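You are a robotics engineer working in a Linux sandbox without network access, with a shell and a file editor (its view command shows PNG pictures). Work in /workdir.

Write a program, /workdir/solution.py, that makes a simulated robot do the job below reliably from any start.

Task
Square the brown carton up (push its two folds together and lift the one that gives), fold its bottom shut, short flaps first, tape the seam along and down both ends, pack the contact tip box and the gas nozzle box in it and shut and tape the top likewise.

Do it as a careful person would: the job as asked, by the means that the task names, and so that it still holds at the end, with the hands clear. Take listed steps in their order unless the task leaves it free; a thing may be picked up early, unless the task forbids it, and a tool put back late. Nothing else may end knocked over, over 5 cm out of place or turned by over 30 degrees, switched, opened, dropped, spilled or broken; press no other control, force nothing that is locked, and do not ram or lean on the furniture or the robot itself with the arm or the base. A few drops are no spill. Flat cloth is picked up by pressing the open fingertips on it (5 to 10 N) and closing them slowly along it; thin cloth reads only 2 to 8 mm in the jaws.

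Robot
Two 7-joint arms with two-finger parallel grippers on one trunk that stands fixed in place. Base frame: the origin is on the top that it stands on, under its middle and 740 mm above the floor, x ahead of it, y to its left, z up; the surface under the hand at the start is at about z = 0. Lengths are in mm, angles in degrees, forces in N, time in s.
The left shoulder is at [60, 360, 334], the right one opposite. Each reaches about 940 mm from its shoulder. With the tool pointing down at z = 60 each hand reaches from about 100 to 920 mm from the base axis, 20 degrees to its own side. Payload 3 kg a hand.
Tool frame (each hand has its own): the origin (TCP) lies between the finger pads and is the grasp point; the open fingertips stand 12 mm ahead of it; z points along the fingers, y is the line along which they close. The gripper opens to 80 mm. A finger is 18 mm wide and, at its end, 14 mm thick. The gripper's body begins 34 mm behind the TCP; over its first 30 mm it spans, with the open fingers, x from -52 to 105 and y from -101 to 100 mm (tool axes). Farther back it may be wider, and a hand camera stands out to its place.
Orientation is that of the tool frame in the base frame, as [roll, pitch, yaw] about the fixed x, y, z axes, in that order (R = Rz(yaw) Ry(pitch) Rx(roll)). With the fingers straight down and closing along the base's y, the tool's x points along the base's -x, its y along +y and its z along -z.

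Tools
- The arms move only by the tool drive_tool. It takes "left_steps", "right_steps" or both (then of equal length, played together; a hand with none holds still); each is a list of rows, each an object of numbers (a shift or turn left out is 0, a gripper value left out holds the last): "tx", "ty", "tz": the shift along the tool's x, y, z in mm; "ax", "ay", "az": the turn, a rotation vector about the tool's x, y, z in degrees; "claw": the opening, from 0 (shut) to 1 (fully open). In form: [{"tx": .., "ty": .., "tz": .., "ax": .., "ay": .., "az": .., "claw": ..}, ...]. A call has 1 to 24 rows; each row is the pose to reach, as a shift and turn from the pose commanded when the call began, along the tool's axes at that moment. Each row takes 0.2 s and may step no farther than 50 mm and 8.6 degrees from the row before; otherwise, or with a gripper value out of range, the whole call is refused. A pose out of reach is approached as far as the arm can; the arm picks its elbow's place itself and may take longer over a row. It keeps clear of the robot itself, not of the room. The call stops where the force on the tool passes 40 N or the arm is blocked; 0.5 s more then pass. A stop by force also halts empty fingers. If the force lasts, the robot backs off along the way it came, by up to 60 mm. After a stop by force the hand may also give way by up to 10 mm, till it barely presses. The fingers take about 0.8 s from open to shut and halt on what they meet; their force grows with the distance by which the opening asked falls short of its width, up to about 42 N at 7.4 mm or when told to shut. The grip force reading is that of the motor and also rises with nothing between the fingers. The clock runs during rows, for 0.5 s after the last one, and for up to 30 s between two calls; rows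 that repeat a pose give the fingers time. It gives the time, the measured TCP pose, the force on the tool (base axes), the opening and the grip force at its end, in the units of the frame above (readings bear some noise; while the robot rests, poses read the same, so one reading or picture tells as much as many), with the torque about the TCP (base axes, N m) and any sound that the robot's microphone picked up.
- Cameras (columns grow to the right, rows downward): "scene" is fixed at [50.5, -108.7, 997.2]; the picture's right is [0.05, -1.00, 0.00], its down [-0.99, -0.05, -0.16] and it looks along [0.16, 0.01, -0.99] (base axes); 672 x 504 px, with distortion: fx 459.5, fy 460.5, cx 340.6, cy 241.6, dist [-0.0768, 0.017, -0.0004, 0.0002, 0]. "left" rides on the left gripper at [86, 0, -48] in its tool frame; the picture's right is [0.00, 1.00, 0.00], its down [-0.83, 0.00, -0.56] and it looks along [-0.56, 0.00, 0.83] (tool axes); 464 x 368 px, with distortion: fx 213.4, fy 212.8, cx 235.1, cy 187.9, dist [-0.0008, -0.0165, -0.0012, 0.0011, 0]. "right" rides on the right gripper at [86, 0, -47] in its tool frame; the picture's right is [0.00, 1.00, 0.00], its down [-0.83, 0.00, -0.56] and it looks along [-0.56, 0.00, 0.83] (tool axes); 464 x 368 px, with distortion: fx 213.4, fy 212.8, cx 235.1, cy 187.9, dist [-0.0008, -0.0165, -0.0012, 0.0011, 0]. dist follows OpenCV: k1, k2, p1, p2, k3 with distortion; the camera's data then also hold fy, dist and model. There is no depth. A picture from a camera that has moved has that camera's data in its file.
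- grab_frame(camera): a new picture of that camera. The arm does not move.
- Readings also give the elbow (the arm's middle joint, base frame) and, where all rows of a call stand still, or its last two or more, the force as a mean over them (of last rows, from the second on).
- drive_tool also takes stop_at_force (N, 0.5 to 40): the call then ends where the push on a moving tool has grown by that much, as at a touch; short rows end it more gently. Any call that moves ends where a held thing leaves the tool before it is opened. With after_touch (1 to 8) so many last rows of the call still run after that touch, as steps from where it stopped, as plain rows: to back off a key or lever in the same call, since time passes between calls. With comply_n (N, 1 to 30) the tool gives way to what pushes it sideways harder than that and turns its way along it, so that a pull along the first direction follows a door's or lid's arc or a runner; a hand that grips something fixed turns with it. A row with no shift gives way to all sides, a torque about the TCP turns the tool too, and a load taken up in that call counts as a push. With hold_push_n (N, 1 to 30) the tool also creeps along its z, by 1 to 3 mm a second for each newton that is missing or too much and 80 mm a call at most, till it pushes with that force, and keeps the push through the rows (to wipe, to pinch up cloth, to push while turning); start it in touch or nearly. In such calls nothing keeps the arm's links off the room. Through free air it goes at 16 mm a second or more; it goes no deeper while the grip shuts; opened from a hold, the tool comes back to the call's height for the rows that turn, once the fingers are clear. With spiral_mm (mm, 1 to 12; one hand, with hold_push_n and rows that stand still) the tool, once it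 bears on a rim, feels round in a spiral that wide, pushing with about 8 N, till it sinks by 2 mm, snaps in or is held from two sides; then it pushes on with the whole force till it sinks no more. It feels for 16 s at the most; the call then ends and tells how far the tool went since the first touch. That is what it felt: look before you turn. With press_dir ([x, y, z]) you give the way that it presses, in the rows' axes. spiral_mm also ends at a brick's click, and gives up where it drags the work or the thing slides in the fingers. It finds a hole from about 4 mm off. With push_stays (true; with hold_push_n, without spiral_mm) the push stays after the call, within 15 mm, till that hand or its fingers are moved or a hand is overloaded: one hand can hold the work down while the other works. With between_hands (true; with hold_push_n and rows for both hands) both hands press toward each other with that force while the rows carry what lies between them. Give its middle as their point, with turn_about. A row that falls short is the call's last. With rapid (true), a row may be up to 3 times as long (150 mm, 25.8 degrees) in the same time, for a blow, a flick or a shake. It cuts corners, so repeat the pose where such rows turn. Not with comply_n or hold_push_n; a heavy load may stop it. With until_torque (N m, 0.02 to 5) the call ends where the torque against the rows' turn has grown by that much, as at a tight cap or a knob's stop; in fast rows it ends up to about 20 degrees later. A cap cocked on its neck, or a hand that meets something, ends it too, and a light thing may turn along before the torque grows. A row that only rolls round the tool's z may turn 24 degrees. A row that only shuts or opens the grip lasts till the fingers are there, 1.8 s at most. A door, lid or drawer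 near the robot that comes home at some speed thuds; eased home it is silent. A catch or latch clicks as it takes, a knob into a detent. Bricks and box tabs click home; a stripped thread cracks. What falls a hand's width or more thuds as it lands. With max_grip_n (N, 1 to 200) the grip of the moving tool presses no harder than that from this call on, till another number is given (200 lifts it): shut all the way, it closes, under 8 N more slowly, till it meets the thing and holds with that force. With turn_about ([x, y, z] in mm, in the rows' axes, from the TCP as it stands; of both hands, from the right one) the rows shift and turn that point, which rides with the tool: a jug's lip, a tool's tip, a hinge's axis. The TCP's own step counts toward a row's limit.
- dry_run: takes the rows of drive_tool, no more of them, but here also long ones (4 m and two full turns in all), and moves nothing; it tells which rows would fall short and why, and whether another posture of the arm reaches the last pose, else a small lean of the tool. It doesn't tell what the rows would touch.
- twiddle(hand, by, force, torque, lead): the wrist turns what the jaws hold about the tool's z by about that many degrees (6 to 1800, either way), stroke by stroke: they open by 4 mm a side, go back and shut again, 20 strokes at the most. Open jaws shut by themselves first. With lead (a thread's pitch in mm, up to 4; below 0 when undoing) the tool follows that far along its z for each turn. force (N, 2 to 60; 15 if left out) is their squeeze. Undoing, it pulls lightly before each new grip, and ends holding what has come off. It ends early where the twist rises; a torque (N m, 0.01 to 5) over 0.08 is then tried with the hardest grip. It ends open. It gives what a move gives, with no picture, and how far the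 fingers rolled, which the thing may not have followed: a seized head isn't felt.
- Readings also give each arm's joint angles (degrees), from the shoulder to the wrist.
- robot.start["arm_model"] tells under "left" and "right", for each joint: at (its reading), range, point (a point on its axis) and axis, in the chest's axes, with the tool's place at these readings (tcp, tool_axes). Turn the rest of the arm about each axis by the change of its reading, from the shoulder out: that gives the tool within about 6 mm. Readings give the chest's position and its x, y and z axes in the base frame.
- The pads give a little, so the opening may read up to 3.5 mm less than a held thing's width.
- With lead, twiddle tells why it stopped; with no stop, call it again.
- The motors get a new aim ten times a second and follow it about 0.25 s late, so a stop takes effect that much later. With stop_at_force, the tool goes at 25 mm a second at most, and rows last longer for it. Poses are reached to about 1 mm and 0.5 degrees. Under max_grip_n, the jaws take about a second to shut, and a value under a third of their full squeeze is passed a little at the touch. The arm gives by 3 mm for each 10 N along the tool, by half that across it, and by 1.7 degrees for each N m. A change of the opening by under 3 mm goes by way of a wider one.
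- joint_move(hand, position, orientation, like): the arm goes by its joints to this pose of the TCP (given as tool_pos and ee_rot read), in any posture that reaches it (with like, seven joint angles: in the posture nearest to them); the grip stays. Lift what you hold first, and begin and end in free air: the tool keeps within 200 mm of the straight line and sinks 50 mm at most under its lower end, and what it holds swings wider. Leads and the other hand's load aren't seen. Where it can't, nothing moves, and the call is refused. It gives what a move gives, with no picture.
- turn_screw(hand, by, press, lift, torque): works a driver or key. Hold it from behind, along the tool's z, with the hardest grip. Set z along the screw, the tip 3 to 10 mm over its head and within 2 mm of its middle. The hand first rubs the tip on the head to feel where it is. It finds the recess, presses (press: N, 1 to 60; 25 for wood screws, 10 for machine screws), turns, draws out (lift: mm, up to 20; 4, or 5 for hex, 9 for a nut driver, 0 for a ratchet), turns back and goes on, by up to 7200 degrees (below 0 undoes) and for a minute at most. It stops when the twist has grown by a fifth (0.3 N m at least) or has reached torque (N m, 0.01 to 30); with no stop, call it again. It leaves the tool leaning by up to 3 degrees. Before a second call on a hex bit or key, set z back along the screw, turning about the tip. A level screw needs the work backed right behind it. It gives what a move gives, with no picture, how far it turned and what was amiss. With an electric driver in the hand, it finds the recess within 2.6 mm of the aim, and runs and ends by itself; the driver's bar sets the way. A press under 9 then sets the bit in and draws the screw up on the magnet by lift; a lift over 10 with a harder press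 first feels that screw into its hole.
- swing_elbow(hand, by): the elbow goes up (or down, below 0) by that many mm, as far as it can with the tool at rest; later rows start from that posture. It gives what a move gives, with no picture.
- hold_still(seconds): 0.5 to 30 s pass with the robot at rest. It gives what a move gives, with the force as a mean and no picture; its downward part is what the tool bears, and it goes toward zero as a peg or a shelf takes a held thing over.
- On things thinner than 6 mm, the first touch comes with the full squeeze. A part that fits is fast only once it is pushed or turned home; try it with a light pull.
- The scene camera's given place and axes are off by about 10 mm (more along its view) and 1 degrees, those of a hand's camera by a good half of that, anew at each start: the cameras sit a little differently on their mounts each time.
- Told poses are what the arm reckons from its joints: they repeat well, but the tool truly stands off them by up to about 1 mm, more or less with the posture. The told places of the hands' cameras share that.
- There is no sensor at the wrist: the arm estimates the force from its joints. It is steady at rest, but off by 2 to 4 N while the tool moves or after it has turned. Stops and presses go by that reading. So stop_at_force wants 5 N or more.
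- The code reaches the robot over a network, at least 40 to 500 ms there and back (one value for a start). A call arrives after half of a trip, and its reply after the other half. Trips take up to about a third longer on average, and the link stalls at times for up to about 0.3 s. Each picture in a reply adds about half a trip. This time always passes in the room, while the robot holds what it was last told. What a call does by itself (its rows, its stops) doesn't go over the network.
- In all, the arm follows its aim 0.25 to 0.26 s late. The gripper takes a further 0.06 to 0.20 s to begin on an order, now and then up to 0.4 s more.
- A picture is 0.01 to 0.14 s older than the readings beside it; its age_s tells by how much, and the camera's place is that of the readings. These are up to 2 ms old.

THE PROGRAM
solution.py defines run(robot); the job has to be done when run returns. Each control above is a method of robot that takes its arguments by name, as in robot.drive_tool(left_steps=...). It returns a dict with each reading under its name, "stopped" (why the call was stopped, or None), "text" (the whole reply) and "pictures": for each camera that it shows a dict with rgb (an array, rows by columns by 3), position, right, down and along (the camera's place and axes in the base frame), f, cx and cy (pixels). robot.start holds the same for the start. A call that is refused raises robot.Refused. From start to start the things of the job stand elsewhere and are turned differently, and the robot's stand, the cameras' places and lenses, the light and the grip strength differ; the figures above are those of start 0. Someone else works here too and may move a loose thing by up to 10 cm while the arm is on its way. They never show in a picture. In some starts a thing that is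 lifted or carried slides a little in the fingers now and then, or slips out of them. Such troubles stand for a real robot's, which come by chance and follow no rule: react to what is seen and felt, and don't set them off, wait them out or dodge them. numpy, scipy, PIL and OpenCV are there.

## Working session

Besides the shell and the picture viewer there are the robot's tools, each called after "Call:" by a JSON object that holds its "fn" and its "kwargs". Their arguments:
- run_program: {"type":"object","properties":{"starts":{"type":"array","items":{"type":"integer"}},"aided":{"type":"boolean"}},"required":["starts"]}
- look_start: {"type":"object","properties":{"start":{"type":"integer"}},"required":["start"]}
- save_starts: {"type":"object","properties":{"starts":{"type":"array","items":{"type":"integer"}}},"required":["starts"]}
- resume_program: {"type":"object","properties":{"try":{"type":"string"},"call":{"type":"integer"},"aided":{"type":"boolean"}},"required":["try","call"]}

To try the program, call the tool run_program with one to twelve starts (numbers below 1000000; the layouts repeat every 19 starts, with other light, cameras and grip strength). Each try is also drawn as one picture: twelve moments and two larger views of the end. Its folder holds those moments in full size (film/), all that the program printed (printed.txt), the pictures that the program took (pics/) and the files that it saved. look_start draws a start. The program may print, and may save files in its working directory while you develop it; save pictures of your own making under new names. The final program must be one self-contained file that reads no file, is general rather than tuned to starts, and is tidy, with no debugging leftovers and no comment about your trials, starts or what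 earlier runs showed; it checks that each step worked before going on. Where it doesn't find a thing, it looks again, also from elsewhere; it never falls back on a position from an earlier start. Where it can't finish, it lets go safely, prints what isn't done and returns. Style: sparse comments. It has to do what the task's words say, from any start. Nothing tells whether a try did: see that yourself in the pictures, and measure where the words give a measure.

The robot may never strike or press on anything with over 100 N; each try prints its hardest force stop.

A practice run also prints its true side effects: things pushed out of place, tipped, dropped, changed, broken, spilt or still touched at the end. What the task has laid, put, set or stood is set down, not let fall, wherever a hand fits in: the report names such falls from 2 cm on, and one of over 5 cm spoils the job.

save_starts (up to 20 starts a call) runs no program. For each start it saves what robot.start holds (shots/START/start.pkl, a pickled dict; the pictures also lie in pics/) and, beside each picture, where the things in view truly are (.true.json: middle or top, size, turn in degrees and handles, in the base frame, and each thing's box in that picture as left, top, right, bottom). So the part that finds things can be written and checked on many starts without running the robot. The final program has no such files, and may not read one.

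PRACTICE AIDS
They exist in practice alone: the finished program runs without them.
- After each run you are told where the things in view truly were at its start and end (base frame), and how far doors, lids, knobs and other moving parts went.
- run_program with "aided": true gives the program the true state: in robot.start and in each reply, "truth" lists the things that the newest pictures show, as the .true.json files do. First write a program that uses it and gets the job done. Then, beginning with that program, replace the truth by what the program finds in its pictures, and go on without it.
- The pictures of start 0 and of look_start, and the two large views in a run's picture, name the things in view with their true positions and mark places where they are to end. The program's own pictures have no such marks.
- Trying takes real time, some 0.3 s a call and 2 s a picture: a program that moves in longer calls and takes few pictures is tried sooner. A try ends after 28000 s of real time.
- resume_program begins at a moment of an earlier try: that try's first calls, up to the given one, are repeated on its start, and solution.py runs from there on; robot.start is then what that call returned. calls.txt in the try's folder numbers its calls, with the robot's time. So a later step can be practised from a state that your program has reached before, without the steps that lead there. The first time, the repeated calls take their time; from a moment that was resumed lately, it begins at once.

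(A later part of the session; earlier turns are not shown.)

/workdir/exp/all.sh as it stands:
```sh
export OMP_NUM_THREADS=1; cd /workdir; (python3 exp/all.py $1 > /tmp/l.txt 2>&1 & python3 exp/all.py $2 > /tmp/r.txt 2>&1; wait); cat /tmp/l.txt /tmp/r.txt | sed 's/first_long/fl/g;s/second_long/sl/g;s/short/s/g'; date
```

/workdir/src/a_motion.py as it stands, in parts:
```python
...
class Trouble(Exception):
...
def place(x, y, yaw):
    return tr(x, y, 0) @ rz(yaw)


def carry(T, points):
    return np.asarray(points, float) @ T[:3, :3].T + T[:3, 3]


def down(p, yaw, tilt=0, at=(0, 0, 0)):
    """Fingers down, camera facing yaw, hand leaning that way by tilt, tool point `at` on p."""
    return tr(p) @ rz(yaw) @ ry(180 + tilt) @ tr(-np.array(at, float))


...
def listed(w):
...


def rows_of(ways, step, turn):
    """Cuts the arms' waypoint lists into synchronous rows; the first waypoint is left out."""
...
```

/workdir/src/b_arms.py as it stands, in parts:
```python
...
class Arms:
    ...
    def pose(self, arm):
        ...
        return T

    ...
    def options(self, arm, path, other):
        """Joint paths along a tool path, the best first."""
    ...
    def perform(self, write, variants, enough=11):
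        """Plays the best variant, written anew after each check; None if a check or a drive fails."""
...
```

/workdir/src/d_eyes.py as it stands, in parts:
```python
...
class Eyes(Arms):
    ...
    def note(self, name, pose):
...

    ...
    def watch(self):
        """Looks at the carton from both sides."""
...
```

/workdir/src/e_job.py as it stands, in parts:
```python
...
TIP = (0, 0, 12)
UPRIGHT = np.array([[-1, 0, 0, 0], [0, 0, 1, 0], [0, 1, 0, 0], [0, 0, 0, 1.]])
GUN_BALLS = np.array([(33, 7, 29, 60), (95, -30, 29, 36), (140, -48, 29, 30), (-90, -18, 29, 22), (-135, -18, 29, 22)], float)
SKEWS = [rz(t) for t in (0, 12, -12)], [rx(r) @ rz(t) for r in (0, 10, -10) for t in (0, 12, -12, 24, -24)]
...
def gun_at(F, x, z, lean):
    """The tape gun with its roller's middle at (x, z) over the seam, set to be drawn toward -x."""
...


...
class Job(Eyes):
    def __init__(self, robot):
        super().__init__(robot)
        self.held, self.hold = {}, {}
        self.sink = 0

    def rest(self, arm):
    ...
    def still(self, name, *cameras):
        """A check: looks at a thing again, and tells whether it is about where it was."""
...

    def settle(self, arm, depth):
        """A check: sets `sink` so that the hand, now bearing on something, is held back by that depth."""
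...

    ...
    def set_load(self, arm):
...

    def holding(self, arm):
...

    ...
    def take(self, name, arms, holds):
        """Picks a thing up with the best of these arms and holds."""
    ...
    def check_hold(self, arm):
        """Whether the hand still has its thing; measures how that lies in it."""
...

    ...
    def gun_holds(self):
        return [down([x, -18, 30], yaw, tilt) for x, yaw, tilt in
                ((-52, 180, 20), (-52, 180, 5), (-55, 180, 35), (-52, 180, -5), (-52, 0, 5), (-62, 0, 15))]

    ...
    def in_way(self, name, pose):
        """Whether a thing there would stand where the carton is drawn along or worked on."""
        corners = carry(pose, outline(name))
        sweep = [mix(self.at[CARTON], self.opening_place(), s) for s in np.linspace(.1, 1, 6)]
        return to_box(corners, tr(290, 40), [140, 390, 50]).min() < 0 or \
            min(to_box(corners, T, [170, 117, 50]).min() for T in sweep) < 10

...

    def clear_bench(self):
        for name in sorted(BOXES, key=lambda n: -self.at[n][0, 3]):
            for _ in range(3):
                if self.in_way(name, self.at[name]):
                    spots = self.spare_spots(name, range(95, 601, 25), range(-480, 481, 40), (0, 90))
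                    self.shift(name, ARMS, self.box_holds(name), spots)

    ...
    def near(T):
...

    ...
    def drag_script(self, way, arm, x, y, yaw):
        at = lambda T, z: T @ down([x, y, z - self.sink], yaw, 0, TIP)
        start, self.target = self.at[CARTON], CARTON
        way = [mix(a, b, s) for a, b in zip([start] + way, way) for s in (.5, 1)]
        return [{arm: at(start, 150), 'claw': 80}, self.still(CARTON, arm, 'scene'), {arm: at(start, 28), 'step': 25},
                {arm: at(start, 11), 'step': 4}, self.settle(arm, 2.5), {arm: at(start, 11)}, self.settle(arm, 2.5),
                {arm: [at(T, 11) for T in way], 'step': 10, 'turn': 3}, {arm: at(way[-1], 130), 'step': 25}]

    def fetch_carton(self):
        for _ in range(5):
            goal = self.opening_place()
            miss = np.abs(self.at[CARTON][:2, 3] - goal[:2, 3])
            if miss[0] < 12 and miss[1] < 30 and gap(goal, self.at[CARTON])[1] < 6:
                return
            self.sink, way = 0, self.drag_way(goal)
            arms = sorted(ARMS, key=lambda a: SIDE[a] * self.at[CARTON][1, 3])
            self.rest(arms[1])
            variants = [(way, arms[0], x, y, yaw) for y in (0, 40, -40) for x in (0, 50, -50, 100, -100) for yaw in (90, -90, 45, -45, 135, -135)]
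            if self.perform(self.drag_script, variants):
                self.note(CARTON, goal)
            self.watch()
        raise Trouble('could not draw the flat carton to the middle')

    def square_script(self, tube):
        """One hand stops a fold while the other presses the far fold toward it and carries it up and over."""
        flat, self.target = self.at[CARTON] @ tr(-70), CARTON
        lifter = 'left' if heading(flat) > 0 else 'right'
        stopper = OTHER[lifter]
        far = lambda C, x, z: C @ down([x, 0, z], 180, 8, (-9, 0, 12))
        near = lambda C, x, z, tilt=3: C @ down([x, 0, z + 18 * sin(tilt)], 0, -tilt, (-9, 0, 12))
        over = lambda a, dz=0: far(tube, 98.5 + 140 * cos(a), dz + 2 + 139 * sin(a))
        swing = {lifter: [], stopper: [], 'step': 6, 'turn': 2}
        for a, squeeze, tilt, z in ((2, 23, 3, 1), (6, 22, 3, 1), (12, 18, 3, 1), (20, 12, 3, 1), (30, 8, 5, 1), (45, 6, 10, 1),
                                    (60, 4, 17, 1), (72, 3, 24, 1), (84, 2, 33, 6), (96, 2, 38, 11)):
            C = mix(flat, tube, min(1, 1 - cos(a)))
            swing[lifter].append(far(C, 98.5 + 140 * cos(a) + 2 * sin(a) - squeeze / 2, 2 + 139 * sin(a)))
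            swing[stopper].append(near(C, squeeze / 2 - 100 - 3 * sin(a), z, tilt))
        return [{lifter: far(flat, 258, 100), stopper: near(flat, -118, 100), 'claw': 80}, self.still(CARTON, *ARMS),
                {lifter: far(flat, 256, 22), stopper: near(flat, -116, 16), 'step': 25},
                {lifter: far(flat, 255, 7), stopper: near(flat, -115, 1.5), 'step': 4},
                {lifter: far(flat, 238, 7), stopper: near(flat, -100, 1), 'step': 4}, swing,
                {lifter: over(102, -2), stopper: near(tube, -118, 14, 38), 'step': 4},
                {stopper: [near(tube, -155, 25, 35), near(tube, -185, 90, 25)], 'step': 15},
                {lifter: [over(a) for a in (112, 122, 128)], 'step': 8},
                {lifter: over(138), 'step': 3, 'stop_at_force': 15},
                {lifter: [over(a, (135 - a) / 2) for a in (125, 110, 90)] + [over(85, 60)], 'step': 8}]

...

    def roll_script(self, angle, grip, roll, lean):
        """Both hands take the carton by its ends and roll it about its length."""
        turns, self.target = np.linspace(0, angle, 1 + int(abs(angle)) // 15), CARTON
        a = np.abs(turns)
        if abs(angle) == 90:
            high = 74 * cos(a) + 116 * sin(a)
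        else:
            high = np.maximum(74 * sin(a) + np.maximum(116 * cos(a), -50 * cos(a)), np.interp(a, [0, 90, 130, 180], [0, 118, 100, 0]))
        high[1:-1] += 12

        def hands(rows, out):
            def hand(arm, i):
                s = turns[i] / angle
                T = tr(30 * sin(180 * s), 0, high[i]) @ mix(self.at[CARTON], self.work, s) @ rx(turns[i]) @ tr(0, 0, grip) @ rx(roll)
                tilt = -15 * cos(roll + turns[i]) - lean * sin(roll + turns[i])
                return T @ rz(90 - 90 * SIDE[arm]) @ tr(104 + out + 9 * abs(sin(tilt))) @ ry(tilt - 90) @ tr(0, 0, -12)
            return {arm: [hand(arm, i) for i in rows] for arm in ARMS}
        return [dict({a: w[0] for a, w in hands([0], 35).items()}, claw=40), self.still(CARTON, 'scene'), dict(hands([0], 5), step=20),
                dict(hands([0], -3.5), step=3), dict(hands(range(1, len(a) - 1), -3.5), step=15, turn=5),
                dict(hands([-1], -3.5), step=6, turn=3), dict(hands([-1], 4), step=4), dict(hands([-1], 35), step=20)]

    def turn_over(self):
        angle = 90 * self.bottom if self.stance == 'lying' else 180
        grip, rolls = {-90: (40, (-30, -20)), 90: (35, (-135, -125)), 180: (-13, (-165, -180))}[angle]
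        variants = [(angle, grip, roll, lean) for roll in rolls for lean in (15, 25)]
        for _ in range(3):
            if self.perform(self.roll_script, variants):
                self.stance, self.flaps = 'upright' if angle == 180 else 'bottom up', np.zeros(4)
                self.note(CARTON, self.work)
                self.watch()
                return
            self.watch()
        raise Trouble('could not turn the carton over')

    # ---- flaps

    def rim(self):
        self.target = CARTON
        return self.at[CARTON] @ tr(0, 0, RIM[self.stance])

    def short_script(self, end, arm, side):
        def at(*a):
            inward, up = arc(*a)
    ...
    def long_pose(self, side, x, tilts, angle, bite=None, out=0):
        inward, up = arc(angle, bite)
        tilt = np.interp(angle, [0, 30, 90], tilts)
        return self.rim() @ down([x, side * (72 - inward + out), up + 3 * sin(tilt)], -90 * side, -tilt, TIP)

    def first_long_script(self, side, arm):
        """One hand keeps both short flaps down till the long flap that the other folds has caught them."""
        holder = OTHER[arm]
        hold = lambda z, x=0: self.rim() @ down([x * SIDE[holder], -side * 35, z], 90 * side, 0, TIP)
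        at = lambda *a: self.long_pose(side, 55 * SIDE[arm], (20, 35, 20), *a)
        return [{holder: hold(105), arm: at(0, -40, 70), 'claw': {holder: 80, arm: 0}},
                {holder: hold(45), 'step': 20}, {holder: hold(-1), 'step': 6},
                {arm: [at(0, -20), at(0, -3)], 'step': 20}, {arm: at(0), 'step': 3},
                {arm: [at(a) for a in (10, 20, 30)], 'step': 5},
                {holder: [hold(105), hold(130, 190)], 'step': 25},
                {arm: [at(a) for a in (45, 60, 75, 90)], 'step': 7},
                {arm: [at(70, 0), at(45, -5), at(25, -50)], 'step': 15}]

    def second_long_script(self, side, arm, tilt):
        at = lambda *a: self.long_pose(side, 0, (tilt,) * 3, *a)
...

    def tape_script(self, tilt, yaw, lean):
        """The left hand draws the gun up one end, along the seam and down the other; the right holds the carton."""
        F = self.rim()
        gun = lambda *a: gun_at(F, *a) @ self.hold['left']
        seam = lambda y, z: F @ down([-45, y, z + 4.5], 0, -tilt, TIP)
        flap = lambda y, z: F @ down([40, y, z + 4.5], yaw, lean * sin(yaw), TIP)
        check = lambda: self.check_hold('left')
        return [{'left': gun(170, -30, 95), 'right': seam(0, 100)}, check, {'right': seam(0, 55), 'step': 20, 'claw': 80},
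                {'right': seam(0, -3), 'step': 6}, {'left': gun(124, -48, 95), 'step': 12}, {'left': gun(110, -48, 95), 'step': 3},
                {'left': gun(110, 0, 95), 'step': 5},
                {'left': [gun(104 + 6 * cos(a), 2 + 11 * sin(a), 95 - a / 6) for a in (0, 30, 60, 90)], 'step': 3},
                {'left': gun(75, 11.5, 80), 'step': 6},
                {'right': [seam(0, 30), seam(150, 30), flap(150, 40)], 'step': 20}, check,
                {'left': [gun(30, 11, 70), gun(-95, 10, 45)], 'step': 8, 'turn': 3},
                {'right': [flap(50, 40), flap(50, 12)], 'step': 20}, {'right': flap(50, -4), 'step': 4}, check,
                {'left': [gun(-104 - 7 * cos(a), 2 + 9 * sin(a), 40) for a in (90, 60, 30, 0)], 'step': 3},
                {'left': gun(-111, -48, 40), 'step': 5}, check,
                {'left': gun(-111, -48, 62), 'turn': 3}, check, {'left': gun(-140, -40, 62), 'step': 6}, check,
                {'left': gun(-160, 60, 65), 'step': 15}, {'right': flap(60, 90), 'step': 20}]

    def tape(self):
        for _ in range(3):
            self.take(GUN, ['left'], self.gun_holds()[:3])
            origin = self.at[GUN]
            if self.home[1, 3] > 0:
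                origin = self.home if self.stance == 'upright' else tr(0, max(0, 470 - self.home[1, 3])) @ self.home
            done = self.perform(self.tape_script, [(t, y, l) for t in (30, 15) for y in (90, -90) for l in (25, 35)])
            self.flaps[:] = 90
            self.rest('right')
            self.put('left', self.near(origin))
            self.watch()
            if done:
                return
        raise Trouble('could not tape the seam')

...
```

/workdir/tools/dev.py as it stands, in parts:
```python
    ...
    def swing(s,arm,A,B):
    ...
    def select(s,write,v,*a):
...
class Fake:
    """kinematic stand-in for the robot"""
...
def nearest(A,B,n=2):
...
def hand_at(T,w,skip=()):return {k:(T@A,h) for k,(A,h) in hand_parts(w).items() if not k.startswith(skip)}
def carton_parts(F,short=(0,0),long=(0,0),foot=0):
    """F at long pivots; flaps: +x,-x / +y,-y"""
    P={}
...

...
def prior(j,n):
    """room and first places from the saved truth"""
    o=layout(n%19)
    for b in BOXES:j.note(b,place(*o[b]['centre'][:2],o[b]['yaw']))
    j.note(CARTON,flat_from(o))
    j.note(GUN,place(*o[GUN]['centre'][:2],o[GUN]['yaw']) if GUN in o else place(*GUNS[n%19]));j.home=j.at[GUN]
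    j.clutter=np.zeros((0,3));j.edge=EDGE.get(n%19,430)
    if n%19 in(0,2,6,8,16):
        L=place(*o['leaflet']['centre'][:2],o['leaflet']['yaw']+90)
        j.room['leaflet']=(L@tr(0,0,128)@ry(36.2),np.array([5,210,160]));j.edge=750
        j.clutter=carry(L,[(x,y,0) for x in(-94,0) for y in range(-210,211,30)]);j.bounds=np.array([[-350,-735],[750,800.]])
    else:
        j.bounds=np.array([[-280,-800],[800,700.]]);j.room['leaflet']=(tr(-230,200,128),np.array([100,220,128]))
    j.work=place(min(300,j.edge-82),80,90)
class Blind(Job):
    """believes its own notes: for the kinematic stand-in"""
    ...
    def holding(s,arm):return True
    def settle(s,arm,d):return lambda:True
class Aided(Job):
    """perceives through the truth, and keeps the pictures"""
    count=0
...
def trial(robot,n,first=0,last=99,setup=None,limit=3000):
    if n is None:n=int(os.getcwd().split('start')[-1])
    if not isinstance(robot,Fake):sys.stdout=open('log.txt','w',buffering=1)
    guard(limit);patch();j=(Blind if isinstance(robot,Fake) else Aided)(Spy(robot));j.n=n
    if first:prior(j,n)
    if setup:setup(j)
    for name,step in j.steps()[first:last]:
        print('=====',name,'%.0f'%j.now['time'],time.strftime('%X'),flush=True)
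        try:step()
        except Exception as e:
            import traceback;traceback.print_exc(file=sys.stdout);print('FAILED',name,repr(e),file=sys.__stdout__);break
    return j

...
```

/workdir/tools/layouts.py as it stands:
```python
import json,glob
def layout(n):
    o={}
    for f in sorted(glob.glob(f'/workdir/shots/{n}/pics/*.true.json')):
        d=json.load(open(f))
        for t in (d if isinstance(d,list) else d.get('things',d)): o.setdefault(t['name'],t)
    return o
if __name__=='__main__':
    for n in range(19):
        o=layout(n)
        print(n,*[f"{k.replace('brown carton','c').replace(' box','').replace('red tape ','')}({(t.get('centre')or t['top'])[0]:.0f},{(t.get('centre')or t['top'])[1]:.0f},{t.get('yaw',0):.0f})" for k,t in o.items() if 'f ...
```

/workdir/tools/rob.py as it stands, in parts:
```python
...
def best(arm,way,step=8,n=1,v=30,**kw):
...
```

```bash
cd /workdir; python3 - <<'E'
import re
s=open('src/e_job.py').read()
a=s.index("    def tape_script");b=s.index("    def tape(self)")
s=s[:a]+'''    def feel(self, axis, sign, depth):
        """A check: shifts the roller's way so that it is held back by that depth where it bears now."""
        def check():
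            roller = carry(inv(self.hold['left']), ROLLER)
            held = (carry(self.pose('left'), roller) - carry(self.aim['left'], roller)) @ self.rim()[:3, axis]
            self.trim[axis] += sign * np.clip(sign * held - depth, -5, 5)
            return self.holding('left')
        return check

    def tape_script(self, x, yaw, lean, tilt):
        """The left hand draws the gun up one end, along the seam and down the other; the right holds the carton."""
        F = self.rim()
        gun = lambda *a: gun_at(F @ tr(self.trim), *a) @ self.hold['left']
        seam = lambda y, z: F @ down([-45, y, z + 4.5], 0, -tilt, TIP)
        flap = lambda y, z: F @ down([x, y, z + 4.5], yaw, lean * sin(yaw), TIP)
        check = lambda: self.check_hold('left')
        first, top, last = self.feel(0, 1, 5), self.feel(2, 1, 3), self.feel(0, -1, 3.5)
        return [{'left': gun(170, -30, 95), 'right': seam(0, 100)}, check, {'right': seam(0, 55), 'step': 20, 'claw': 80},
                {'right': seam(0, 22), 'step': 8}, {'right': seam(0, 8), 'step': 4, 'claw': 56},
                {'right': seam(0, -4), 'step': 3, 'claw': 40},
                {'left': gun(128, -46, 95), 'step': 12}, {'left': gun(111.5, -46, 95), 'step': 3}, first,
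                {'left': gun(111.5, -46, 95)}, first, {'left': [gun(111.5, -45, 95), gun(111.5, 0, 95)], 'step': 5},
                {'left': [gun(104 + 7.5 * cos(a), 2 + 11 * sin(a), 95 - a / 6) for a in (0, 30, 60, 90)], 'step': 3},
                {'left': gun(88, 11.5, 80), 'step': 4}, top, {'left': gun(70, 11.5, 80), 'step': 6},
                {'right': [seam(0, 30), seam(60, 35), flap(60, 35)], 'step': 20},
                {'right': flap(55, 10), 'step': 12, 'claw': 80}, {'right': flap(55, -4), 'step': 4}, check,
                {'left': [gun(30, 11, 70), gun(-85, 9.5, 30)], 'step': 8, 'turn': 3}, check,
                {'left': [gun(-104 - 9 * cos(a), 2 + 8 * sin(a), 22) for a in (90, 60, 30, 0)] + [gun(-113, -8, 22)], 'step': 3},
                last, {'left': gun(-113, -14, 22), 'step': 3}, last, {'left': gun(-113, -46, 22), 'step': 5},
                {'left': gun(-135, -46, 22), 'step': 5}, {'left': gun(-135, -46, 45), 'turn': 4}, {'left': gun(-135, -46, 65), 'turn': 4},
                {'left': gun(-160, -46, 65), 'step': 6}, {'left': gun(-160, 0, 65), 'step': 10},
                {'left': gun(-160, 60, 65), 'step': 15}, {'right': flap(65, 80), 'step': 20}]

'''+s[b:]
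s=s.replace("GUN_BALLS =","ROLLER = (141, -50, 29)\nGUN_BALLS =",1).replace("        self.sink = 0\n","        self.sink, self.trim = 0, np.zeros(3)\n",1)
open('src/e_job.py','w').write(s)
E
cat > exp/t1.py <<'E'
exec(open('/workdir/tools/dev.py').read())
import sys
j=Blind(Fake(13));j.n=13;prior(j,13)
for b in BOXES+(GUN,):del j.things[b]
j.held['left']=GUN;j.flaps[:]=40
x=int(sys.argv[1])
for st in('bottom up','upright'):
  j.stance=st
  for y in(80,110):
    j.note(CARTON,place(x,y,90))
    o=[]
    for h in j.gun_holds()[:3]:
        j.hold['left']=h;j.set_load('left')
        s=j.tape_script(0,90,25,30);way=[s[0]['left']]+sum([listed(q['left']) for q in s[1:] if not callable(q) and 'left' in q],[])
        o.append(round(j.options('left',rows_of({'left':way[:1]+way},30,9)['left'],False)[0][:1].sum()))
    print(st,x,y,'left alone',o)
    j.hold['left']=j.gun_holds()[0];j.set_load('left')
    for hx in(-45,0):
        print('   ',hx,[(yaw,lean,round(j.select(j.tape_script,[(hx,yaw,lean,25)])[1])) for yaw in(90,-90) for lean in(15,28)],flush=True)
E
export OMP_NUM_THREADS=1; (timeout 200 python3 exp/t1.py 273 > /tmp/l.txt 2>&1 & timeout 200 python3 exp/t1.py 300 > /tmp/r.txt 2>&1; wait); cat /tmp/l.txt /tmp/r.txt
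```

```text
bottom up 273 80 left alone [-49, 14, -49]
    -45 [(90, 15, -54), (90, 28, -54), (-90, 15, -54), (-90, 28, -54)]
    0 [(90, 15, -54), (90, 28, -54), (-90, 15, -54), (-90, 28, -54)]
bottom up 273 110 left alone [14, 14, -49]
    -45 [(90, 15, 8), (90, 28, 11), (-90, 15, 12), (-90, 28, 5)]
    0 [(90, 15, 13), (90, 28, 15), (-90, 15, 13), (-90, 28, 9)]
upright 273 80 left alone [-49, 14, -49]
    -45 [(90, 15, -54), (90, 28, -54), (-90, 15, -54), (-90, 28, -56)]
    0 [(90, 15, -54), (90, 28, -54), (-90, 15, -55), (-90, 28, -56)]
upright 273 110 left alone [14, 14, -49]
    -45 [(90, 15, 6), (90, 28, 12), (-90, 15, -6), (-90, 28, -4)]
    0 [(90, 15, 15), (90, 28, 15), (-90, 15, 4), (-90, 28, -11)]
bottom up 300 80 left alone [-49, 14, -49]
    -45 [(90, 15, -54), (90, 28, -54), (-90, 15, -54), (-90, 28, -54)]
    0 [(90, 15, -54), (90, 28, -54), (-90, 15, -54), (-90, 28, -54)]
bottom up 300 110 left alone [14, 14, -49]
    -45 [(90, 15, 0), (90, 28, 15), (-90, 15, 0), (-90, 28, 8)]
    0 [(90, 15, -7), (90, 28, 2), (-90, 15, -7), (-90, 28, 0)]
upright 300 80 left alone [-49, 14, -49]
    -45 [(90, 15, -54), (90, 28, -54), (-90, 15, -54), (-90, 28, -55)]
    0 [(90, 15, -54), (90, 28, -54), (-90, 15, -54), (-90, 28, -55)]
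upright 300 110 left alone [-49, 14, -49]
    -45 [(90, 15, -54), (90, 28, -54), (-90, 15, -54), (-90, 28, -55)]
    0 [(90, 15, -54), (90, 28, -54), (-90, 15, -54), (-90, 28, -56)]
```

```bash
cd /workdir; cat > exp/t1.py <<'E'
exec(open('/workdir/tools/dev.py').read())
import sys
j=Blind(Fake(13));j.n=13;prior(j,13)
for b in BOXES+(GUN,):del j.things[b]
j.held['left']=GUN;j.flaps[:]=40
x=int(sys.argv[1])
for st in('bottom up','upright'):
  j.stance=st
  for y,yw in((110,90),(100,85),(100,95),(125,90)):
    j.note(CARTON,place(x,y,yw))
    for t in(4,12):
        j.hold['left']=down([-52,-18,30],180,t);j.set_load('left')
        print(st,x,y,yw,t,[round(j.select(j.tape_script,[(hx,90,lean,25)])[1]) for hx in(-45,-20,0) for lean in(15,28)],flush=True)
E
export OMP_NUM_THREADS=1; (timeout 300 python3 exp/t1.py 268 > /tmp/l.txt 2>&1 & timeout 300 python3 exp/t1.py 300 > /tmp/r.txt 2>&1; wait); paste /tmp/l.txt /tmp/r.txt
```

```text
bottom up 268 110 90 4 [9, 11, 8, 15, 13, 13]	bottom up 300 110 90 4 [15, 15, 15, 15, 15, 16]
bottom up 268 110 90 12 [9, 11, 8, 15, 14, 13]	bottom up 300 110 90 12 [15, 15, 14, 15, 10, 16]
bottom up 268 100 85 4 [4, 10, 3, 15, 11, 15]	bottom up 300 100 85 4 [14, 11, 15, 15, 15, 15]
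bottom up 268 100 85 12 [4, 9, 3, 15, 11, 15]	bottom up 300 100 85 12 [12, 11, 6, 15, 3, 15]
bottom up 268 100 95 4 [9, 9, 7, 9, 9, 9]	bottom up 300 100 95 4 [15, 15, 15, 15, 15, 15]
bottom up 268 100 95 12 [15, 15, 7, 15, 13, 15]	bottom up 300 100 95 12 [15, 15, 15, 15, 14, 15]
bottom up 268 125 90 4 [12, 11, 13, 13, 11, 7]	bottom up 300 125 90 4 [5, 15, 13, 16, 15, 15]
bottom up 268 125 90 12 [12, 12, 14, 15, 11, 7]	bottom up 300 125 90 12 [5, 15, 13, 16, 15, 15]
upright 268 110 90 4 [6, 10, 11, 15, 15, 15]	upright 300 110 90 4 [11, 8, 16, 15, 16, 16]
upright 268 110 90 12 [6, 10, 11, 15, 15, 15]	upright 300 110 90 12 [11, 8, 14, 15, 12, 15]
upright 268 100 85 4 [5, 8, 4, 12, 10, 15]	upright 300 100 85 4 [9, 9, 12, 15, 14, 15]
upright 268 100 85 12 [5, 8, 4, 12, 10, 15]	upright 300 100 85 12 [8, 9, 4, 15, 3, 15]
upright 268 100 95 4 [10, 15, 13, 15, 15, 15]	upright 300 100 95 4 [15, 13, 15, 13, 15, 16]
upright 268 100 95 12 [10, 11, 11, 11, 11, 11]	upright 300 100 95 12 [15, 13, 15, 13, 13, 15]
upright 268 125 90 4 [8, 15, 14, 13, 15, 15]	upright 300 125 90 4 [15, 10, 15, 13, 15, 16]
upright 268 125 90 12 [8, 15, 14, 13, 15, 15]	upright 300 125 90 12 [15, 10, 15, 13, 15, 16]
```

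```bash
cd /workdir; python3 - <<'E'
s=open('src/e_job.py').read()
def rep(a,b,n=1):
    global s
    assert a in s,a
    s=s.replace(a,b,n)
rep("((-52, 180, 20), (-52, 180, 5), (-55, 180, 35), (-52, 180, -5),","((-52, 180, 12), (-52, 180, 3), (-52, 180, 22), (-55, 180, 35), (-52, 180, -5),")
rep("tr(290, 40), [140, 390, 50]","tr(290, 55), [140, 405, 50]")
rep("for y in (0, 40, -40) for x in (0, 50, -50, 100, -100) for yaw","for y in (0, 40, -40) for x in (30, 70, 110) for yaw")
rep("self.settle(arm, 2.5), {arm: at(start, 11)}, self.settle(arm, 2.5)","self.settle(arm, 3), {arm: at(start, 11)}, self.settle(arm, 3)")
a=s.index("    def roll_script");b=s.index("    # ---- flaps")
s=s[:a]+'''    def roll_script(self, angle, grip, roll, lean):
        """Both hands take the carton by its ends and carry it to the work place, rolling it about its length."""
        shares, self.target = np.linspace(0, 1, 1 + max(4, abs(angle) // 15)), CARTON
        a = abs(angle) * shares
        if angle == 0:
            high = a + RIM[self.stance] - 46.
        elif angle == 180:
            high = np.maximum(74 * sin(a) + np.maximum(116 * cos(a), -50 * cos(a)), np.interp(a, [0, 90, 130, 180], [0, 118, 100, 0]))
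        else:
            high = 74 * cos(a) + 116 * sin(a)
        high[1:-1] += 12 if angle else 4

        def hand(arm, i, out):
            s, turn = shares[i], angle * shares[i]
            T = tr(30 * sin(180 * s) * bool(angle), 0, high[i]) @ mix(self.at[CARTON], self.work, s) @ rx(turn) @ tr(0, 0, grip) @ rx(roll)
            tilt = -(15 if angle else lean) * cos(roll + turn) - lean * sin(roll + turn)
            return T @ rz(90 - 90 * SIDE[arm]) @ tr(104 + out + 9 * abs(sin(tilt))) @ ry(tilt - 90) @ tr(0, 0, -12)
        hands = lambda rows, out, **more: dict({arm: [hand(arm, i, out) for i in rows] for arm in ARMS}, **more)
        return [dict({arm: hand(arm, 0, 35) for arm in ARMS}, claw=40), self.still(CARTON, 'scene'), hands([0], 6, step=20),
                hands([0], -3.5, step=3), hands(range(1, len(a) - 1), -3.5, step=15, turn=5),
                hands([-1], -3.5, step=6, turn=3), hands([-1], 4, step=4), hands([-1], 35, step=20)]

    def centre(self, off):
        """Brings the carton back to the work place if it is more than that far from it."""
        for _ in range(2):
            if any(np.greater(gap(self.at[CARTON], self.work), (off, off / 3))):
                if self.perform(self.roll_script, [(0, 15, roll, lean) for roll in (0, -20, 20, 180) for lean in (25, 15)]):
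                    self.note(CARTON, self.work)
                self.watch()

    def turn_over(self):
        angle = 90 * self.bottom if self.stance == 'lying' else 180
        grip, rolls = {-90: (40, (-30, -20)), 90: (35, (-135, -125)), 180: (-13, (-165, -180))}[angle]
        variants = [(angle, grip, roll, lean) for roll in rolls for lean in (15, 25)]
        for _ in range(3):
            if angle == 180:
                self.centre(25)
            if self.perform(self.roll_script, variants):
                self.stance, self.flaps = 'upright' if angle == 180 else 'bottom up', np.zeros(4)
                self.note(CARTON, self.work)
                self.watch()
                return
            self.watch()
        raise Trouble('could not turn the carton over')

'''+s[b:]
rep("np.interp(angle, [0, 30, 90], tilts)","np.interp(angle, [0, 52, 90], tilts)")
rep("-side * 35, z]","-side * 40, z]")
rep("(20, 35, 20), *a)","(20, 46, 20), *a)")
rep("{holder: hold(-1), 'step': 6}","{holder: hold(-2), 'step': 6}")
rep("[at(a) for a in (10, 20, 30)], 'step': 5}","[at(a) for a in (10, 20, 30, 41, 52)], 'step': 5}")
rep("{arm: [at(a) for a in (45, 60, 75, 90)], 'step': 7},\n                {arm: [at(70, 0), at(45, -5), at(25, -50)], 'step': 15}]\n\n    def second","{arm: [at(a) for a in (62, 75, 90)], 'step': 7},\n                {arm: [at(70, 0), at(45, -5), at(25, -50)], 'step': 15}]\n\n    def second")
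rep("            self.take(GUN, ['left'], self.gun_holds()[:3])\n","            self.centre(15)\n            self.take(GUN, ['left'], self.gun_holds()[:3])\n            self.trim = np.zeros(3)\n")
rep("[(t, y, l) for t in (30, 15) for y in (90, -90) for l in (25, 35)]","[(x, 90, lean, 25) for lean in (28, 15) for x in (-20, 0, -45)]")
rep("        swing = {lifter: [], stopper: [], 'step': 6, 'turn': 2}\n","        swing = []\n")
rep("""            swing[lifter].append(far(C, 98.5 + 140 * cos(a) + 2 * sin(a) - squeeze / 2, 2 + 139 * sin(a)))
            swing[stopper].append(near(C, squeeze / 2 - 100 - 3 * sin(a), z, tilt))
""","""            swing.append({lifter: far(C, 98.5 + 140 * cos(a) + 2 * sin(a) - squeeze / 2, 2 + 139 * sin(a)),
                          stopper: near(C, squeeze / 2 - 100 - 3 * sin(a), z, tilt), 'step': 6, 'turn': 2})
""")
rep("'step': 4}, swing,","'step': 4}, *swing,")
rep("(30, 8, 5, 1), (45, 6, 10, 1),","(30, 8, 5, 1), (37, 6, 7, 1), (45, 3, 10, 1), (52, 1, 13, 1),")
rep("(60, 4, 17, 1), (72, 3, 24, 1), (84, 2, 33, 6)","(60, 0, 17, 1), (72, 0, 24, 1), (84, 1, 33, 6)")
open('src/e_job.py','w').write(s)
s=open('tools/dev.py').read()
rep("j.edge-82),80,90)","j.edge-82),110,90)")
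rep("    def settle(s,arm,d):return lambda:True\n","    def settle(s,arm,d):return lambda:True\n    def feel(s,*a):return lambda:True\n")
open('tools/dev.py','w').write(s)
E
cat > /tmp/h.py <<'E'
exec(open('/workdir/tools/dev.py').read())
j=Blind(Fake(13));j.n=13;prior(j,13);j.stance='bottom up';j.note(CARTON,j.work);F=j.rim()
for hy in(35,40):
  H=hand_at(F@down([0,-hy,-2],90,0,TIP),80)
  for a in(0,30,41,52):
    T=j.long_pose(1,55,(20,46,20),a);C=carton_parts(F,(90,90),(a,0));A=hand_at(T,0)
    print(hy,a,nearest(A,H,1),nearest(hand_at(F@down([0,-hy,-2],90,0,TIP),80,('pad',)),C,2),nearest(hand_at(T,0,('pad',)),C,1))
E
python3 /tmp/h.py; cat exp/all.py; bash exp/all.sh 0,1 7,13
```

```text
35 0 [(13, 'block', 'bump')] [(5, 'body2', 'lflap-1'), (13, 'body', 'lflap-1')] [(16, 'fin-1', 'lflap1')]
35 30 [(3, 'body', 'bump')] [(5, 'body2', 'lflap-1'), (13, 'body', 'lflap-1')] [(21, 'fin-1', 'lflap1')]
35 41 [(-1, 'body2', 'bump')] [(5, 'body2', 'lflap-1'), (7, 'block', 'lflap1')] [(21, 'fin-1', 'lflap1')]
35 52 [(0, 'body2', 'bump')] [(5, 'body2', 'lflap-1'), (7, 'block', 'lflap1')] [(20, 'fin-1', 'lflap1')]
40 0 [(13, 'block', 'bump')] [(0, 'body2', 'lflap-1'), (8, 'body', 'lflap-1')] [(16, 'fin-1', 'lflap1')]
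40 30 [(6, 'body', 'bump')] [(0, 'body2', 'lflap-1'), (8, 'body', 'lflap-1')] [(21, 'fin-1', 'lflap1')]
40 41 [(4, 'body2', 'bump')] [(0, 'body2', 'lflap-1'), (8, 'body', 'lflap-1')] [(21, 'fin-1', 'lflap1')]
40 52 [(4, 'body2', 'bump')] [(0, 'body2', 'lflap-1'), (8, 'body', 'lflap-1')] [(20, 'fin-1', 'lflap1')]
exec(open('/workdir/tools/dev.py').read())
guard(560)
import traceback
for n in map(int,sys.argv[1].split(',')):
    f=Fake(n);j=Blind(f);j.n=n;o=[];t0=time.time()
    s0=Arms.select
    def select(s,write,v,*a):
        r=s0(s,write,v,*a)
        if write.__name__=='<lambda>':return r
        if r[1]<3 and r[2]:o.append(str([why(s,a,P) for a,P in r[2].items()]))
        if write.__name__!='view_script' or r[1]<5:o.append('%s%s:%.0f'%(write.__name__[:-7],''.join(a[0] for a in(r[2] or'')),r[1]))
        return r
    j.select=lambda *a:select(j,*a)
    try:
        for name,step in j.steps():step();o.append('|')
    except Trouble as e:o.append('TROUBLE '+str(e))
    print(n,*o,'sim %.0f cpu %.0f'%(f.t,time.time()-t0),flush=True)
Traceback (most recent call last):
  File "/workdir/exp/all.py", line 15, in <module>
    for name,step in j.steps():step();o.append('|')
                               ~~~~^^
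  File "/workdir/src/e_job.py", line 329, in turn_over
    if self.perform(self.roll_script, variants):
       ~~~~~~~~~~~~^^^^^^^^^^^^^^^^^^^^^^^^^^^^
  File "/workdir/src/b_arms.py", line 231, in perform
    variant, worth, plan = self.select(write, variants, enough)
                           ~~~~~~~~~~~^^^^^^^^^^^^^^^^^^^^^^^^^
  File "/workdir/exp/all.py", line 13, in <lambda>
    j.select=lambda *a:select(j,*a)
                       ~~~~~~^^^^^^
  File "/workdir/exp/all.py", line 8, in select
    r=s0(s,write,v,*a)
  File "/workdir/src/b_arms.py", line 216, in select
    script = write(*variant)
  File "/workdir/src/e_job.py", line 294, in roll_script
    shares, self.target = np.linspace(0, 1, 1 + max(4, abs(angle) // 15)), CARTON
                          ~~~~~~~~~~~^^^^^^^^^^^^^^^^^^^^^^^^^^^^^^^^^^^^
TypeError: 'numpy.float64' object cannot be interpreted as an integer
Traceback (most recent call last):
  File "/workdir/exp/all.py", line 15, in <module>
    for name,step in j.steps():step();o.append('|')
                               ~~~~^^
  File "/workdir/src/e_job.py", line 329, in turn_over
    if self.perform(self.roll_script, variants):
       ~~~~~~~~~~~~^^^^^^^^^^^^^^^^^^^^^^^^^^^^
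  File "/workdir/src/b_arms.py", line 231, in perform
    variant, worth, plan = self.select(write, variants, enough)
                           ~~~~~~~~~~~^^^^^^^^^^^^^^^^^^^^^^^^^
  File "/workdir/exp/all.py", line 13, in <lambda>
    j.select=lambda *a:select(j,*a)
                       ~~~~~~^^^^^^
  File "/workdir/exp/all.py", line 8, in select
    r=s0(s,write,v,*a)
  File "/workdir/src/b_arms.py", line 216, in select
    script = write(*variant)
  File "/workdir/src/e_job.py", line 294, in roll_script
    shares, self.target = np.linspace(0, 1, 1 + max(4, abs(angle) // 15)), CARTON
                          ~~~~~~~~~~~^^^^^^^^^^^^^^^^^^^^^^^^^^^^^^^^^^^^
TypeError: 'numpy.float64' object cannot be interpreted as an integer
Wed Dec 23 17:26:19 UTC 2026
```

```bash
cd /workdir; sed -i 's/1 + max(4, abs(angle) \/\/ 15)/1 + max(4, int(abs(angle)) \/\/ 15)/; s/(20, 46, 20), \*a)/(22, 55, 25), *a)/; s/-side \* 40, z\]/-side * 37, z]/' src/e_job.py; sed -i 's/(20,46,20)/(22,55,25)/;s/in(35,40)/in(37,)/' /tmp/h.py; python3 /tmp/h.py; bash exp/all.sh 0,1 7,13
```

```text
37 0 [(13, 'block', 'bump')] [(3, 'body2', 'lflap-1'), (11, 'body', 'lflap-1')] [(16, 'fin-1', 'lflap1')]
37 30 [(9, 'body', 'bump')] [(3, 'body2', 'lflap-1'), (11, 'body', 'lflap-1')] [(21, 'fin-1', 'lflap1')]
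37 41 [(10, 'body2', 'bump')] [(3, 'body2', 'lflap-1'), (9, 'block', 'lflap1')] [(21, 'fin-1', 'lflap1')]
37 52 [(12, 'body2', 'bump')] [(3, 'body2', 'lflap-1'), (7, 'block', 'lflap1')] [(18, 'fin-1', 'lflap1')]
0 | pickr:3 putr:10 | pickr:15 putr:14 pickl:10 putl:5 | ["left row 7/22 c-6 leeway 19 [(111, 'brown carton', 17), (124, 'table', 0)]"] dragl:-2 squarelr:6 | rolllr:9 | sr:13 sr:15 fllr:15 slr:14 | pickl:14 tapelr:13 putl:14 | rolllr:11 | pickr:11 packr:16 pickr:15 packr:15 | sr:14 sr:15 fllr:15 slr:14 | pickl:15 ["left row 59/75 c-18 leeway 27 [(-18, 'leaflet', 15), (115, 'table', 0)]", "right row 24/75 c60 leeway 25 [(60, 'stump', 0), (83, 'brown carton', 17)]"] tapelr:-8 TROUBLE the arms cannot follow the planned move sim 696 cpu 53
1 | | pickr:9 putr:11 | dragr:15 squarelr:5 | rolllr:8 | sl:8 sr:14 fllr:15 slr:15 | pickl:10 tapelr:15 putl:8 | rolllr:7 | pickr:10 packr:15 pickl:7 packl:7 | sl:4 sr:15 fllr:13 slr:14 | pickl:8 tapelr:15 putl:8 | | sim 728 cpu 44
7 | | pickl:9 putl:10 ["right row 4/8 c0 leeway 1 [(41, 'stump', 0), (80, 'gas nozzle box', 17)]"] pickr:1 putr:15 | dragr:14 squarelr:6 | rolllr:11 | sl:11 sr:14 fllr:16 slr:14 | pickl:9 tapelr:15 putl:9 | rolllr:11 | pickl:13 packl:13 pickr:13 packr:15 | sl:8 sr:14 fllr:15 slr:14 | pickl:9 tapelr:15 putl:9 | | sim 735 cpu 37
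13 | | pickl:15 putl:13 pickr:15 putr:10 | ["right row 7/28 c-11 leeway 19 [(111, 'brown carton', 17), (124, 'table', 0)]"] dragr:-5 TROUBLE the arms cannot follow the planned move sim 63 cpu 5
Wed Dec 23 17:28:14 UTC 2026
```

```bash
cd /workdir; python3 - <<'E'
s=open('src/e_job.py').read()
def rep(a,b,n=1):
    global s
    assert a in s,a
    s=s.replace(a,b,n)
rep("at = lambda T, z: T @ down([x, y, z - self.sink], yaw, 0, TIP)","at = lambda T, z: T @ tr(x, y, z - self.sink) @ ry(-2 * (x < -30)) @ down([0, 0, 0], yaw, 0, TIP)")
rep("for x in (30, 70, 110) for yaw in (90, -90, 45, -45, 135, -135)]","for x in (30, 70, -80, 110, -110)\n                        for yaw in (90, -90, 45, -45, 135, -135, 0, 180)]")
open('src/e_job.py','w').write(s)
E
cat > exp/t1.py <<'E'
exec(open('/workdir/tools/dev.py').read())
import sys
for n in map(int,sys.argv[1].split(',')):
  j=Blind(Fake(n));j.n=n;prior(j,n);print(n,layout(n)['leaflet'])
  for b in BOXES+(GUN,):del j.things[b]
  j.held['left']=GUN;j.flaps[:]=40;j.stance='upright'
  for x in(300,280,260):
    j.note(CARTON,place(x,110,90));o=[]
    for t in(3,12,22):
        j.hold['left']=down([-52,-18,30],180,t);j.set_load('left')
        o.append(round(j.select(j.tape_script,[(-20,90,28,25)])[1]))
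    print('  ',x,o,flush=True)
E
export OMP_NUM_THREADS=1; (timeout 300 python3 exp/t1.py 0,2,6 > /tmp/l.txt 2>&1 & timeout 300 python3 exp/t1.py 8,16 > /tmp/r.txt 2>&1; wait); cat /tmp/l.txt /tmp/r.txt
```

```text
0 {'name': 'leaflet', 'centre': [545.0, -143.0, 128.0], 'size': [420.0, 188.0, 257.0], 'yaw': -84.0, 'tilt': 0, 'foot_top_z': [0.0, 257.0], 'box': [-20, -4, 492, 180]}
   300 [-17, -8, -54]
   280 [-8, 1, 11]
   260 [1, 8, 14]
2 {'name': 'leaflet', 'centre': [572.0, -322.0, 128.0], 'size': [420.0, 188.0, 257.0], 'yaw': -98.0, 'tilt': 0, 'foot_top_z': [0.0, 257.0], 'box': [-20, -22, 143, 197]}
   300 [1, 5, -54]
   280 [9, 13, 14]
   260 [14, 14, 14]
6 {'name': 'leaflet', 'centre': [556.0, -264.0, 128.0], 'size': [420.0, 188.0, 257.0], 'yaw': -79.0, 'tilt': 0, 'foot_top_z': [0.0, 257.0], 'box': [-19, -24, 259, 216]}
   300 [-21, -11, -54]
   280 [-12, -2, 10]
   260 [-3, 6, 14]
8 {'name': 'leaflet', 'centre': [555.0, -158.0, 128.0], 'size': [420.0, 188.0, 257.0], 'yaw': -104.0, 'tilt': 0, 'foot_top_z': [0.0, 257.0], 'box': [-19, -23, 293, 212]}
   300 [-19, -16, -54]
   280 [-10, -7, -1]
   260 [-2, 1, 7]
16 {'name': 'leaflet', 'centre': [555.0, -249.0, 128.0], 'size': [420.0, 188.0, 257.0], 'yaw': -86.0, 'tilt': 0, 'foot_top_z': [0.0, 257.0], 'box': [-19, 19, 263, 232]}
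   300 [-16, -8, -54]
   280 [-7, 1, 11]
   260 [2, 8, 14]
```

```bash
cd /workdir; python3 - <<'E'
s=open('src/e_job.py').read()
def rep(a,b,n=1):
    global s
    assert a in s,a
    s=s.replace(a,b,n)
rep('''    def clear_bench(self):
''','''    def plan_work(self):
        """Picks the work place, and the hold on the gun, with which the left arm tapes the upright carton best."""
        strokes = ((170, -30, 95), (170, -30, 95), (111, -46, 95), (100, 12, 80), (-85, 10, 30), (-113, -46, 22), (-160, -46, 65))
        found = []
        for x in np.minimum((300, 280, 265, 250), self.edge - 82):
            for k, hold in enumerate(self.gun_holds()[:3]):
                F = place(x, 110, 90) @ tr(0, 0, RIM['upright'])
                rows = rows_of({'left': [gun_at(F, *s) @ hold for s in strokes]}, 30, 9)['left']
                found.append((min(12, max(self.options('left', rows, False)[0], default=-99)) + x / 12 - k / 10, x, k))
        _, x, k = max(found)
        self.work, self.tape_holds = place(x, 110, 90), [self.gun_holds()[k], self.gun_holds()[0]]

    def clear_bench(self):
        self.plan_work()
''')
rep("self.take(GUN, ['left'], self.gun_holds()[:3])","self.take(GUN, ['left'], self.tape_holds)")
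open('src/e_job.py','w').write(s)
s=open('tools/dev.py').read()
rep("    if first:prior(j,n)\n","    if first:prior(j,n);j.plan_work()\n")
open('tools/dev.py','w').write(s)
E
sed -i "s/'sim %.0f cpu %.0f'%(f.t,time.time()-t0)/'sim %.0f cpu %.0f'%(f.t,time.time()-t0),j.work[0,3]/" exp/all.py; bash exp/all.sh 0,6 8,13
```

```text
0 | pickr:3 putr:10 | pickr:15 putr:14 pickl:10 putl:5 | dragl:11 squarelr:6 | rolllr:9 | sr:11 sr:16 fllr:15 slr:15 | pickl:15 tapelr:15 putl:15 | rolllr:6 | pickr:10 packr:14 pickr:15 packr:15 | sr:13 sr:15 fllr:13 slr:14 | pickl:15 tapelr:15 putl:15 | pickr:10 ["right row 3/7 c3 leeway 10 [(3, 'stump', 0), (129, 'table', 0)]"] putr:2 | sim 834 cpu 50 265.0
6 | pickr:8 putr:14 | pickl:15 putl:15 ["left row 4/8 c1 leeway 9 [(61, 'stump', 0), (87, 'contact tip box', 17)]"] pickl:1 putl:10 | dragl:12 squarelr:6 | rolllr:9 | sr:11 sr:16 fllr:15 slr:15 | pickl:15 tapelr:15 putl:15 | rolllr:6 | pickl:11 packl:13 pickl:15 packl:6 | sr:8 sr:15 fllr:13 slr:14 | pickl:16 tapelr:15 putl:16 | pickr:14 putr:11 | sim 851 cpu 33 265.0
8 | pickr:4 putr:10 | pickr:15 putr:14 pickr:9 putr:14 | dragl:11 squarelr:6 | rolllr:9 | sr:8 sr:16 fllr:15 slr:14 | pickl:15 tapelr:15 putl:15 | ["left row 29/30 c2 leeway 1 [(2, 'stump', 0), (72, 'table', 0)]", "right row 16/30 c47 leeway 13 [(47, 'table', 0), (92, 'leaflet', 12)]"] rolllr:2 | pickr:14 packr:15 ["right row 5/8 c-16 leeway 7 [(-4, 'brown carton', 12), (92, 'gas nozzle box', 17)]"] pickr:-7 TROUBLE the arms cannot follow the planned move sim 538 cpu 28 250.0
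13 | | pickl:15 putl:13 pickr:15 putr:10 | dragr:14 squarelr:6 | rolllr:9 | sl:11 sr:14 fllr:16 slr:14 | pickl:14 tapelr:15 putl:14 | rolllr:7 | pickl:13 packl:14 pickr:9 packr:15 | sl:8 sr:14 fllr:15 slr:14 | pickl:14 tapelr:15 putl:14 | | sim 748 cpu 28 300.0
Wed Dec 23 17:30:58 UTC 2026
```

```bash
cd /workdir; awk '($2>95 && $2<106)||($2>450 && $2<458)' runs/039_start13/calls.txt; cat > solution.py <<'E'
exec(open('/workdir/tools/dev.py').read())
def run(robot):
    def setup(j):
        j.note(BOXES[0],place(121,-121,90));j.note(BOXES[1],place(345,-400,180))
        if robot.start['time']>200:j.stance='bottom up';j.note(CARTON,place(267,88,90))
        j.watch()
    if robot.start['time']<200:trial(robot,13,3,4,setup,limit=300)
    else:trial(robot,13,6,99,setup,limit=1200)
E
```

```text
58 96.6 s joint_move
59 97.8 s drive_tool
60 101.5 s joint_move
61 101.6 s grab_frame
62 101.8 s grab_frame
63 101.9 s grab_frame
64 103.1 s drive_tool
65 105.3 s joint_move
278 451.5 s joint_move
279 452.3 s drive_tool
280 453.2 s joint_move
281 453.3 s grab_frame
282 453.4 s grab_frame
283 453.6 s grab_frame
284 456.5 s joint_move
```

Call:
{"fn": "resume_program", "kwargs": {"try": "039_start13", "call": 60, "aided": true}}

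```text
start 13: the program did not end by itself; ended at 274 s after 121 calls; force stops 3, the hardest at 40 N; side effects: none; picture: runs/040_start13/film.png
truly, at the start (base frame, mm): brown carton middle [291.0, 247.0, 2.0], turned 155.0 degrees; contact tip box middle [359.0, -116.0, 14.0], turned -52.0 degrees; brown carton inside top [308.0, 282.0, 74.0], turned 155.0 degrees; gas nozzle box middle [276.0, 11.0, 18.0], turned 128.0 degrees; red tape gun middle [322.0, 507.0, 29.0], turned 170.0 degrees; brown carton front bottom flap middle [326.0, 320.0, 2.0], turned to 0.0 degrees (shut 90.0, open 0.0); brown carton left bottom flap middle [351.0, 304.0, 8.0], turned to 0.0 degrees (shut 90.0, open 0.0); brown carton left top flap middle [285.0, 164.0, 8.0], turned to 0.0 degrees (shut 90.0, open 0.0); brown carton back bottom flap middle [199.0, 380.0, 11.0], turned to 0.0 degrees (shut 90.0, open 0.0); brown carton left wall middle [318.0, 234.0, 8.0], turned to 2.0 degrees (shut 90.0, open 0.0); brown carton front top flap middle [256.0, 173.0, 2.0], turned to 0.0 degrees (shut 90.0, open 0.0)
truly, at the end (base frame, mm): brown carton middle [261.0, -7.0, 2.0], turned 96.0 degrees; contact tip box middle [121.0, -121.0, 14.0], turned 90.0 degrees; brown carton inside top [300.0, -3.0, 74.0], turned 96.0 degrees; gas nozzle box middle [345.0, -400.0, 18.0], turned 180.0 degrees; brown carton left wall middle [264.0, -38.0, 19.0], turned to 10.9 degrees (shut 90.0, open 0.0); brown carton left bottom flap middle [341.0, -31.0, 18.0], turned to 0.7 degrees (shut 90.0, open 0.0); brown carton left top flap middle [187.0, -46.0, 19.0], turned to 0.0 degrees (shut 90.0, open 0.0); brown carton front bottom flap middle [342.0, 1.0, 2.0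], turned to 0.1 degrees (shut 90.0, open 0.0); brown carton back bottom flap middle [328.0, 138.0, 32.0], turned to 0.2 degrees (shut 90.0, open 0.0); brown carton back wall middle [247.0, 130.0, 32.0], turned to 169.1 degrees (shut 90.0, open 0.0); brown carton front top flap middle [180.0, -14.0, 2.0], turned to 0.0 degrees (shut 90.0, open 0.0); brown carton right bottom flap middle [322.0, 169.0, 15.0], turned to -0.1 degrees (shut 90.0, open 0.0); brown carton right wall middle [244.0, 162.0, 15.0], turned to 10.9 degrees (shut 90.0, open 0.0); brown carton back top flap middle [167.0, 122.0, 32.0], turned to 0.0 degrees (shut 90.0, open 0.0); brown carton right top flap middle [167.0, 154.0, 15.0], turned to -0.1 degrees (shut 90.0, open 0.0); orange spatter blanket middle [205.0, -539.0, 23.0], its own corners [[223.0, -550.0, 1.0], [253.0, -406.0, 27.0], [209.0, -529.0, 67.0], [131.0, -695.0, 6.0]], 24% lying open
truly, parts that move: brown carton front bottom flap turns from 90 (shut) to 0 (open) degrees: 0 at the start, 0 to 0.5 on the way, 0.1 at the end; brown carton left bottom flap turns from 90 (shut) to 0 (open) degrees: 0 at the start, 0 to 0.9 on the way, 0.7 at the end; brown carton left top flap turns from 90 (shut) to 0 (open) degrees: 0 at the start, 0 to 0 on the way, 0 at the end; brown carton back bottom flap turns from 90 (shut) to 0 (open) degrees: 0 at the start, 0 to 0.2 on the way, 0.2 at the end; brown carton left wall turns from 90 (shut) to 0 (open) degrees: 2 at the start, 2 to 69.6 on the way, 10.9 at the end; brown carton front top flap turns from 90 (shut) to 0 (open) degrees: 0 at the start, 0 to 0 on the way, 0 at the end; brown carton back top flap turns from 90 (shut) to 0 (open) degrees: 0 at the start, 0 to 0 on the way, 0 at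 the end; brown carton right top flap turns from 90 (shut) to 0 (open) degrees: -0 at the start, -0.1 to -0 on the way, -0.1 at the end
```

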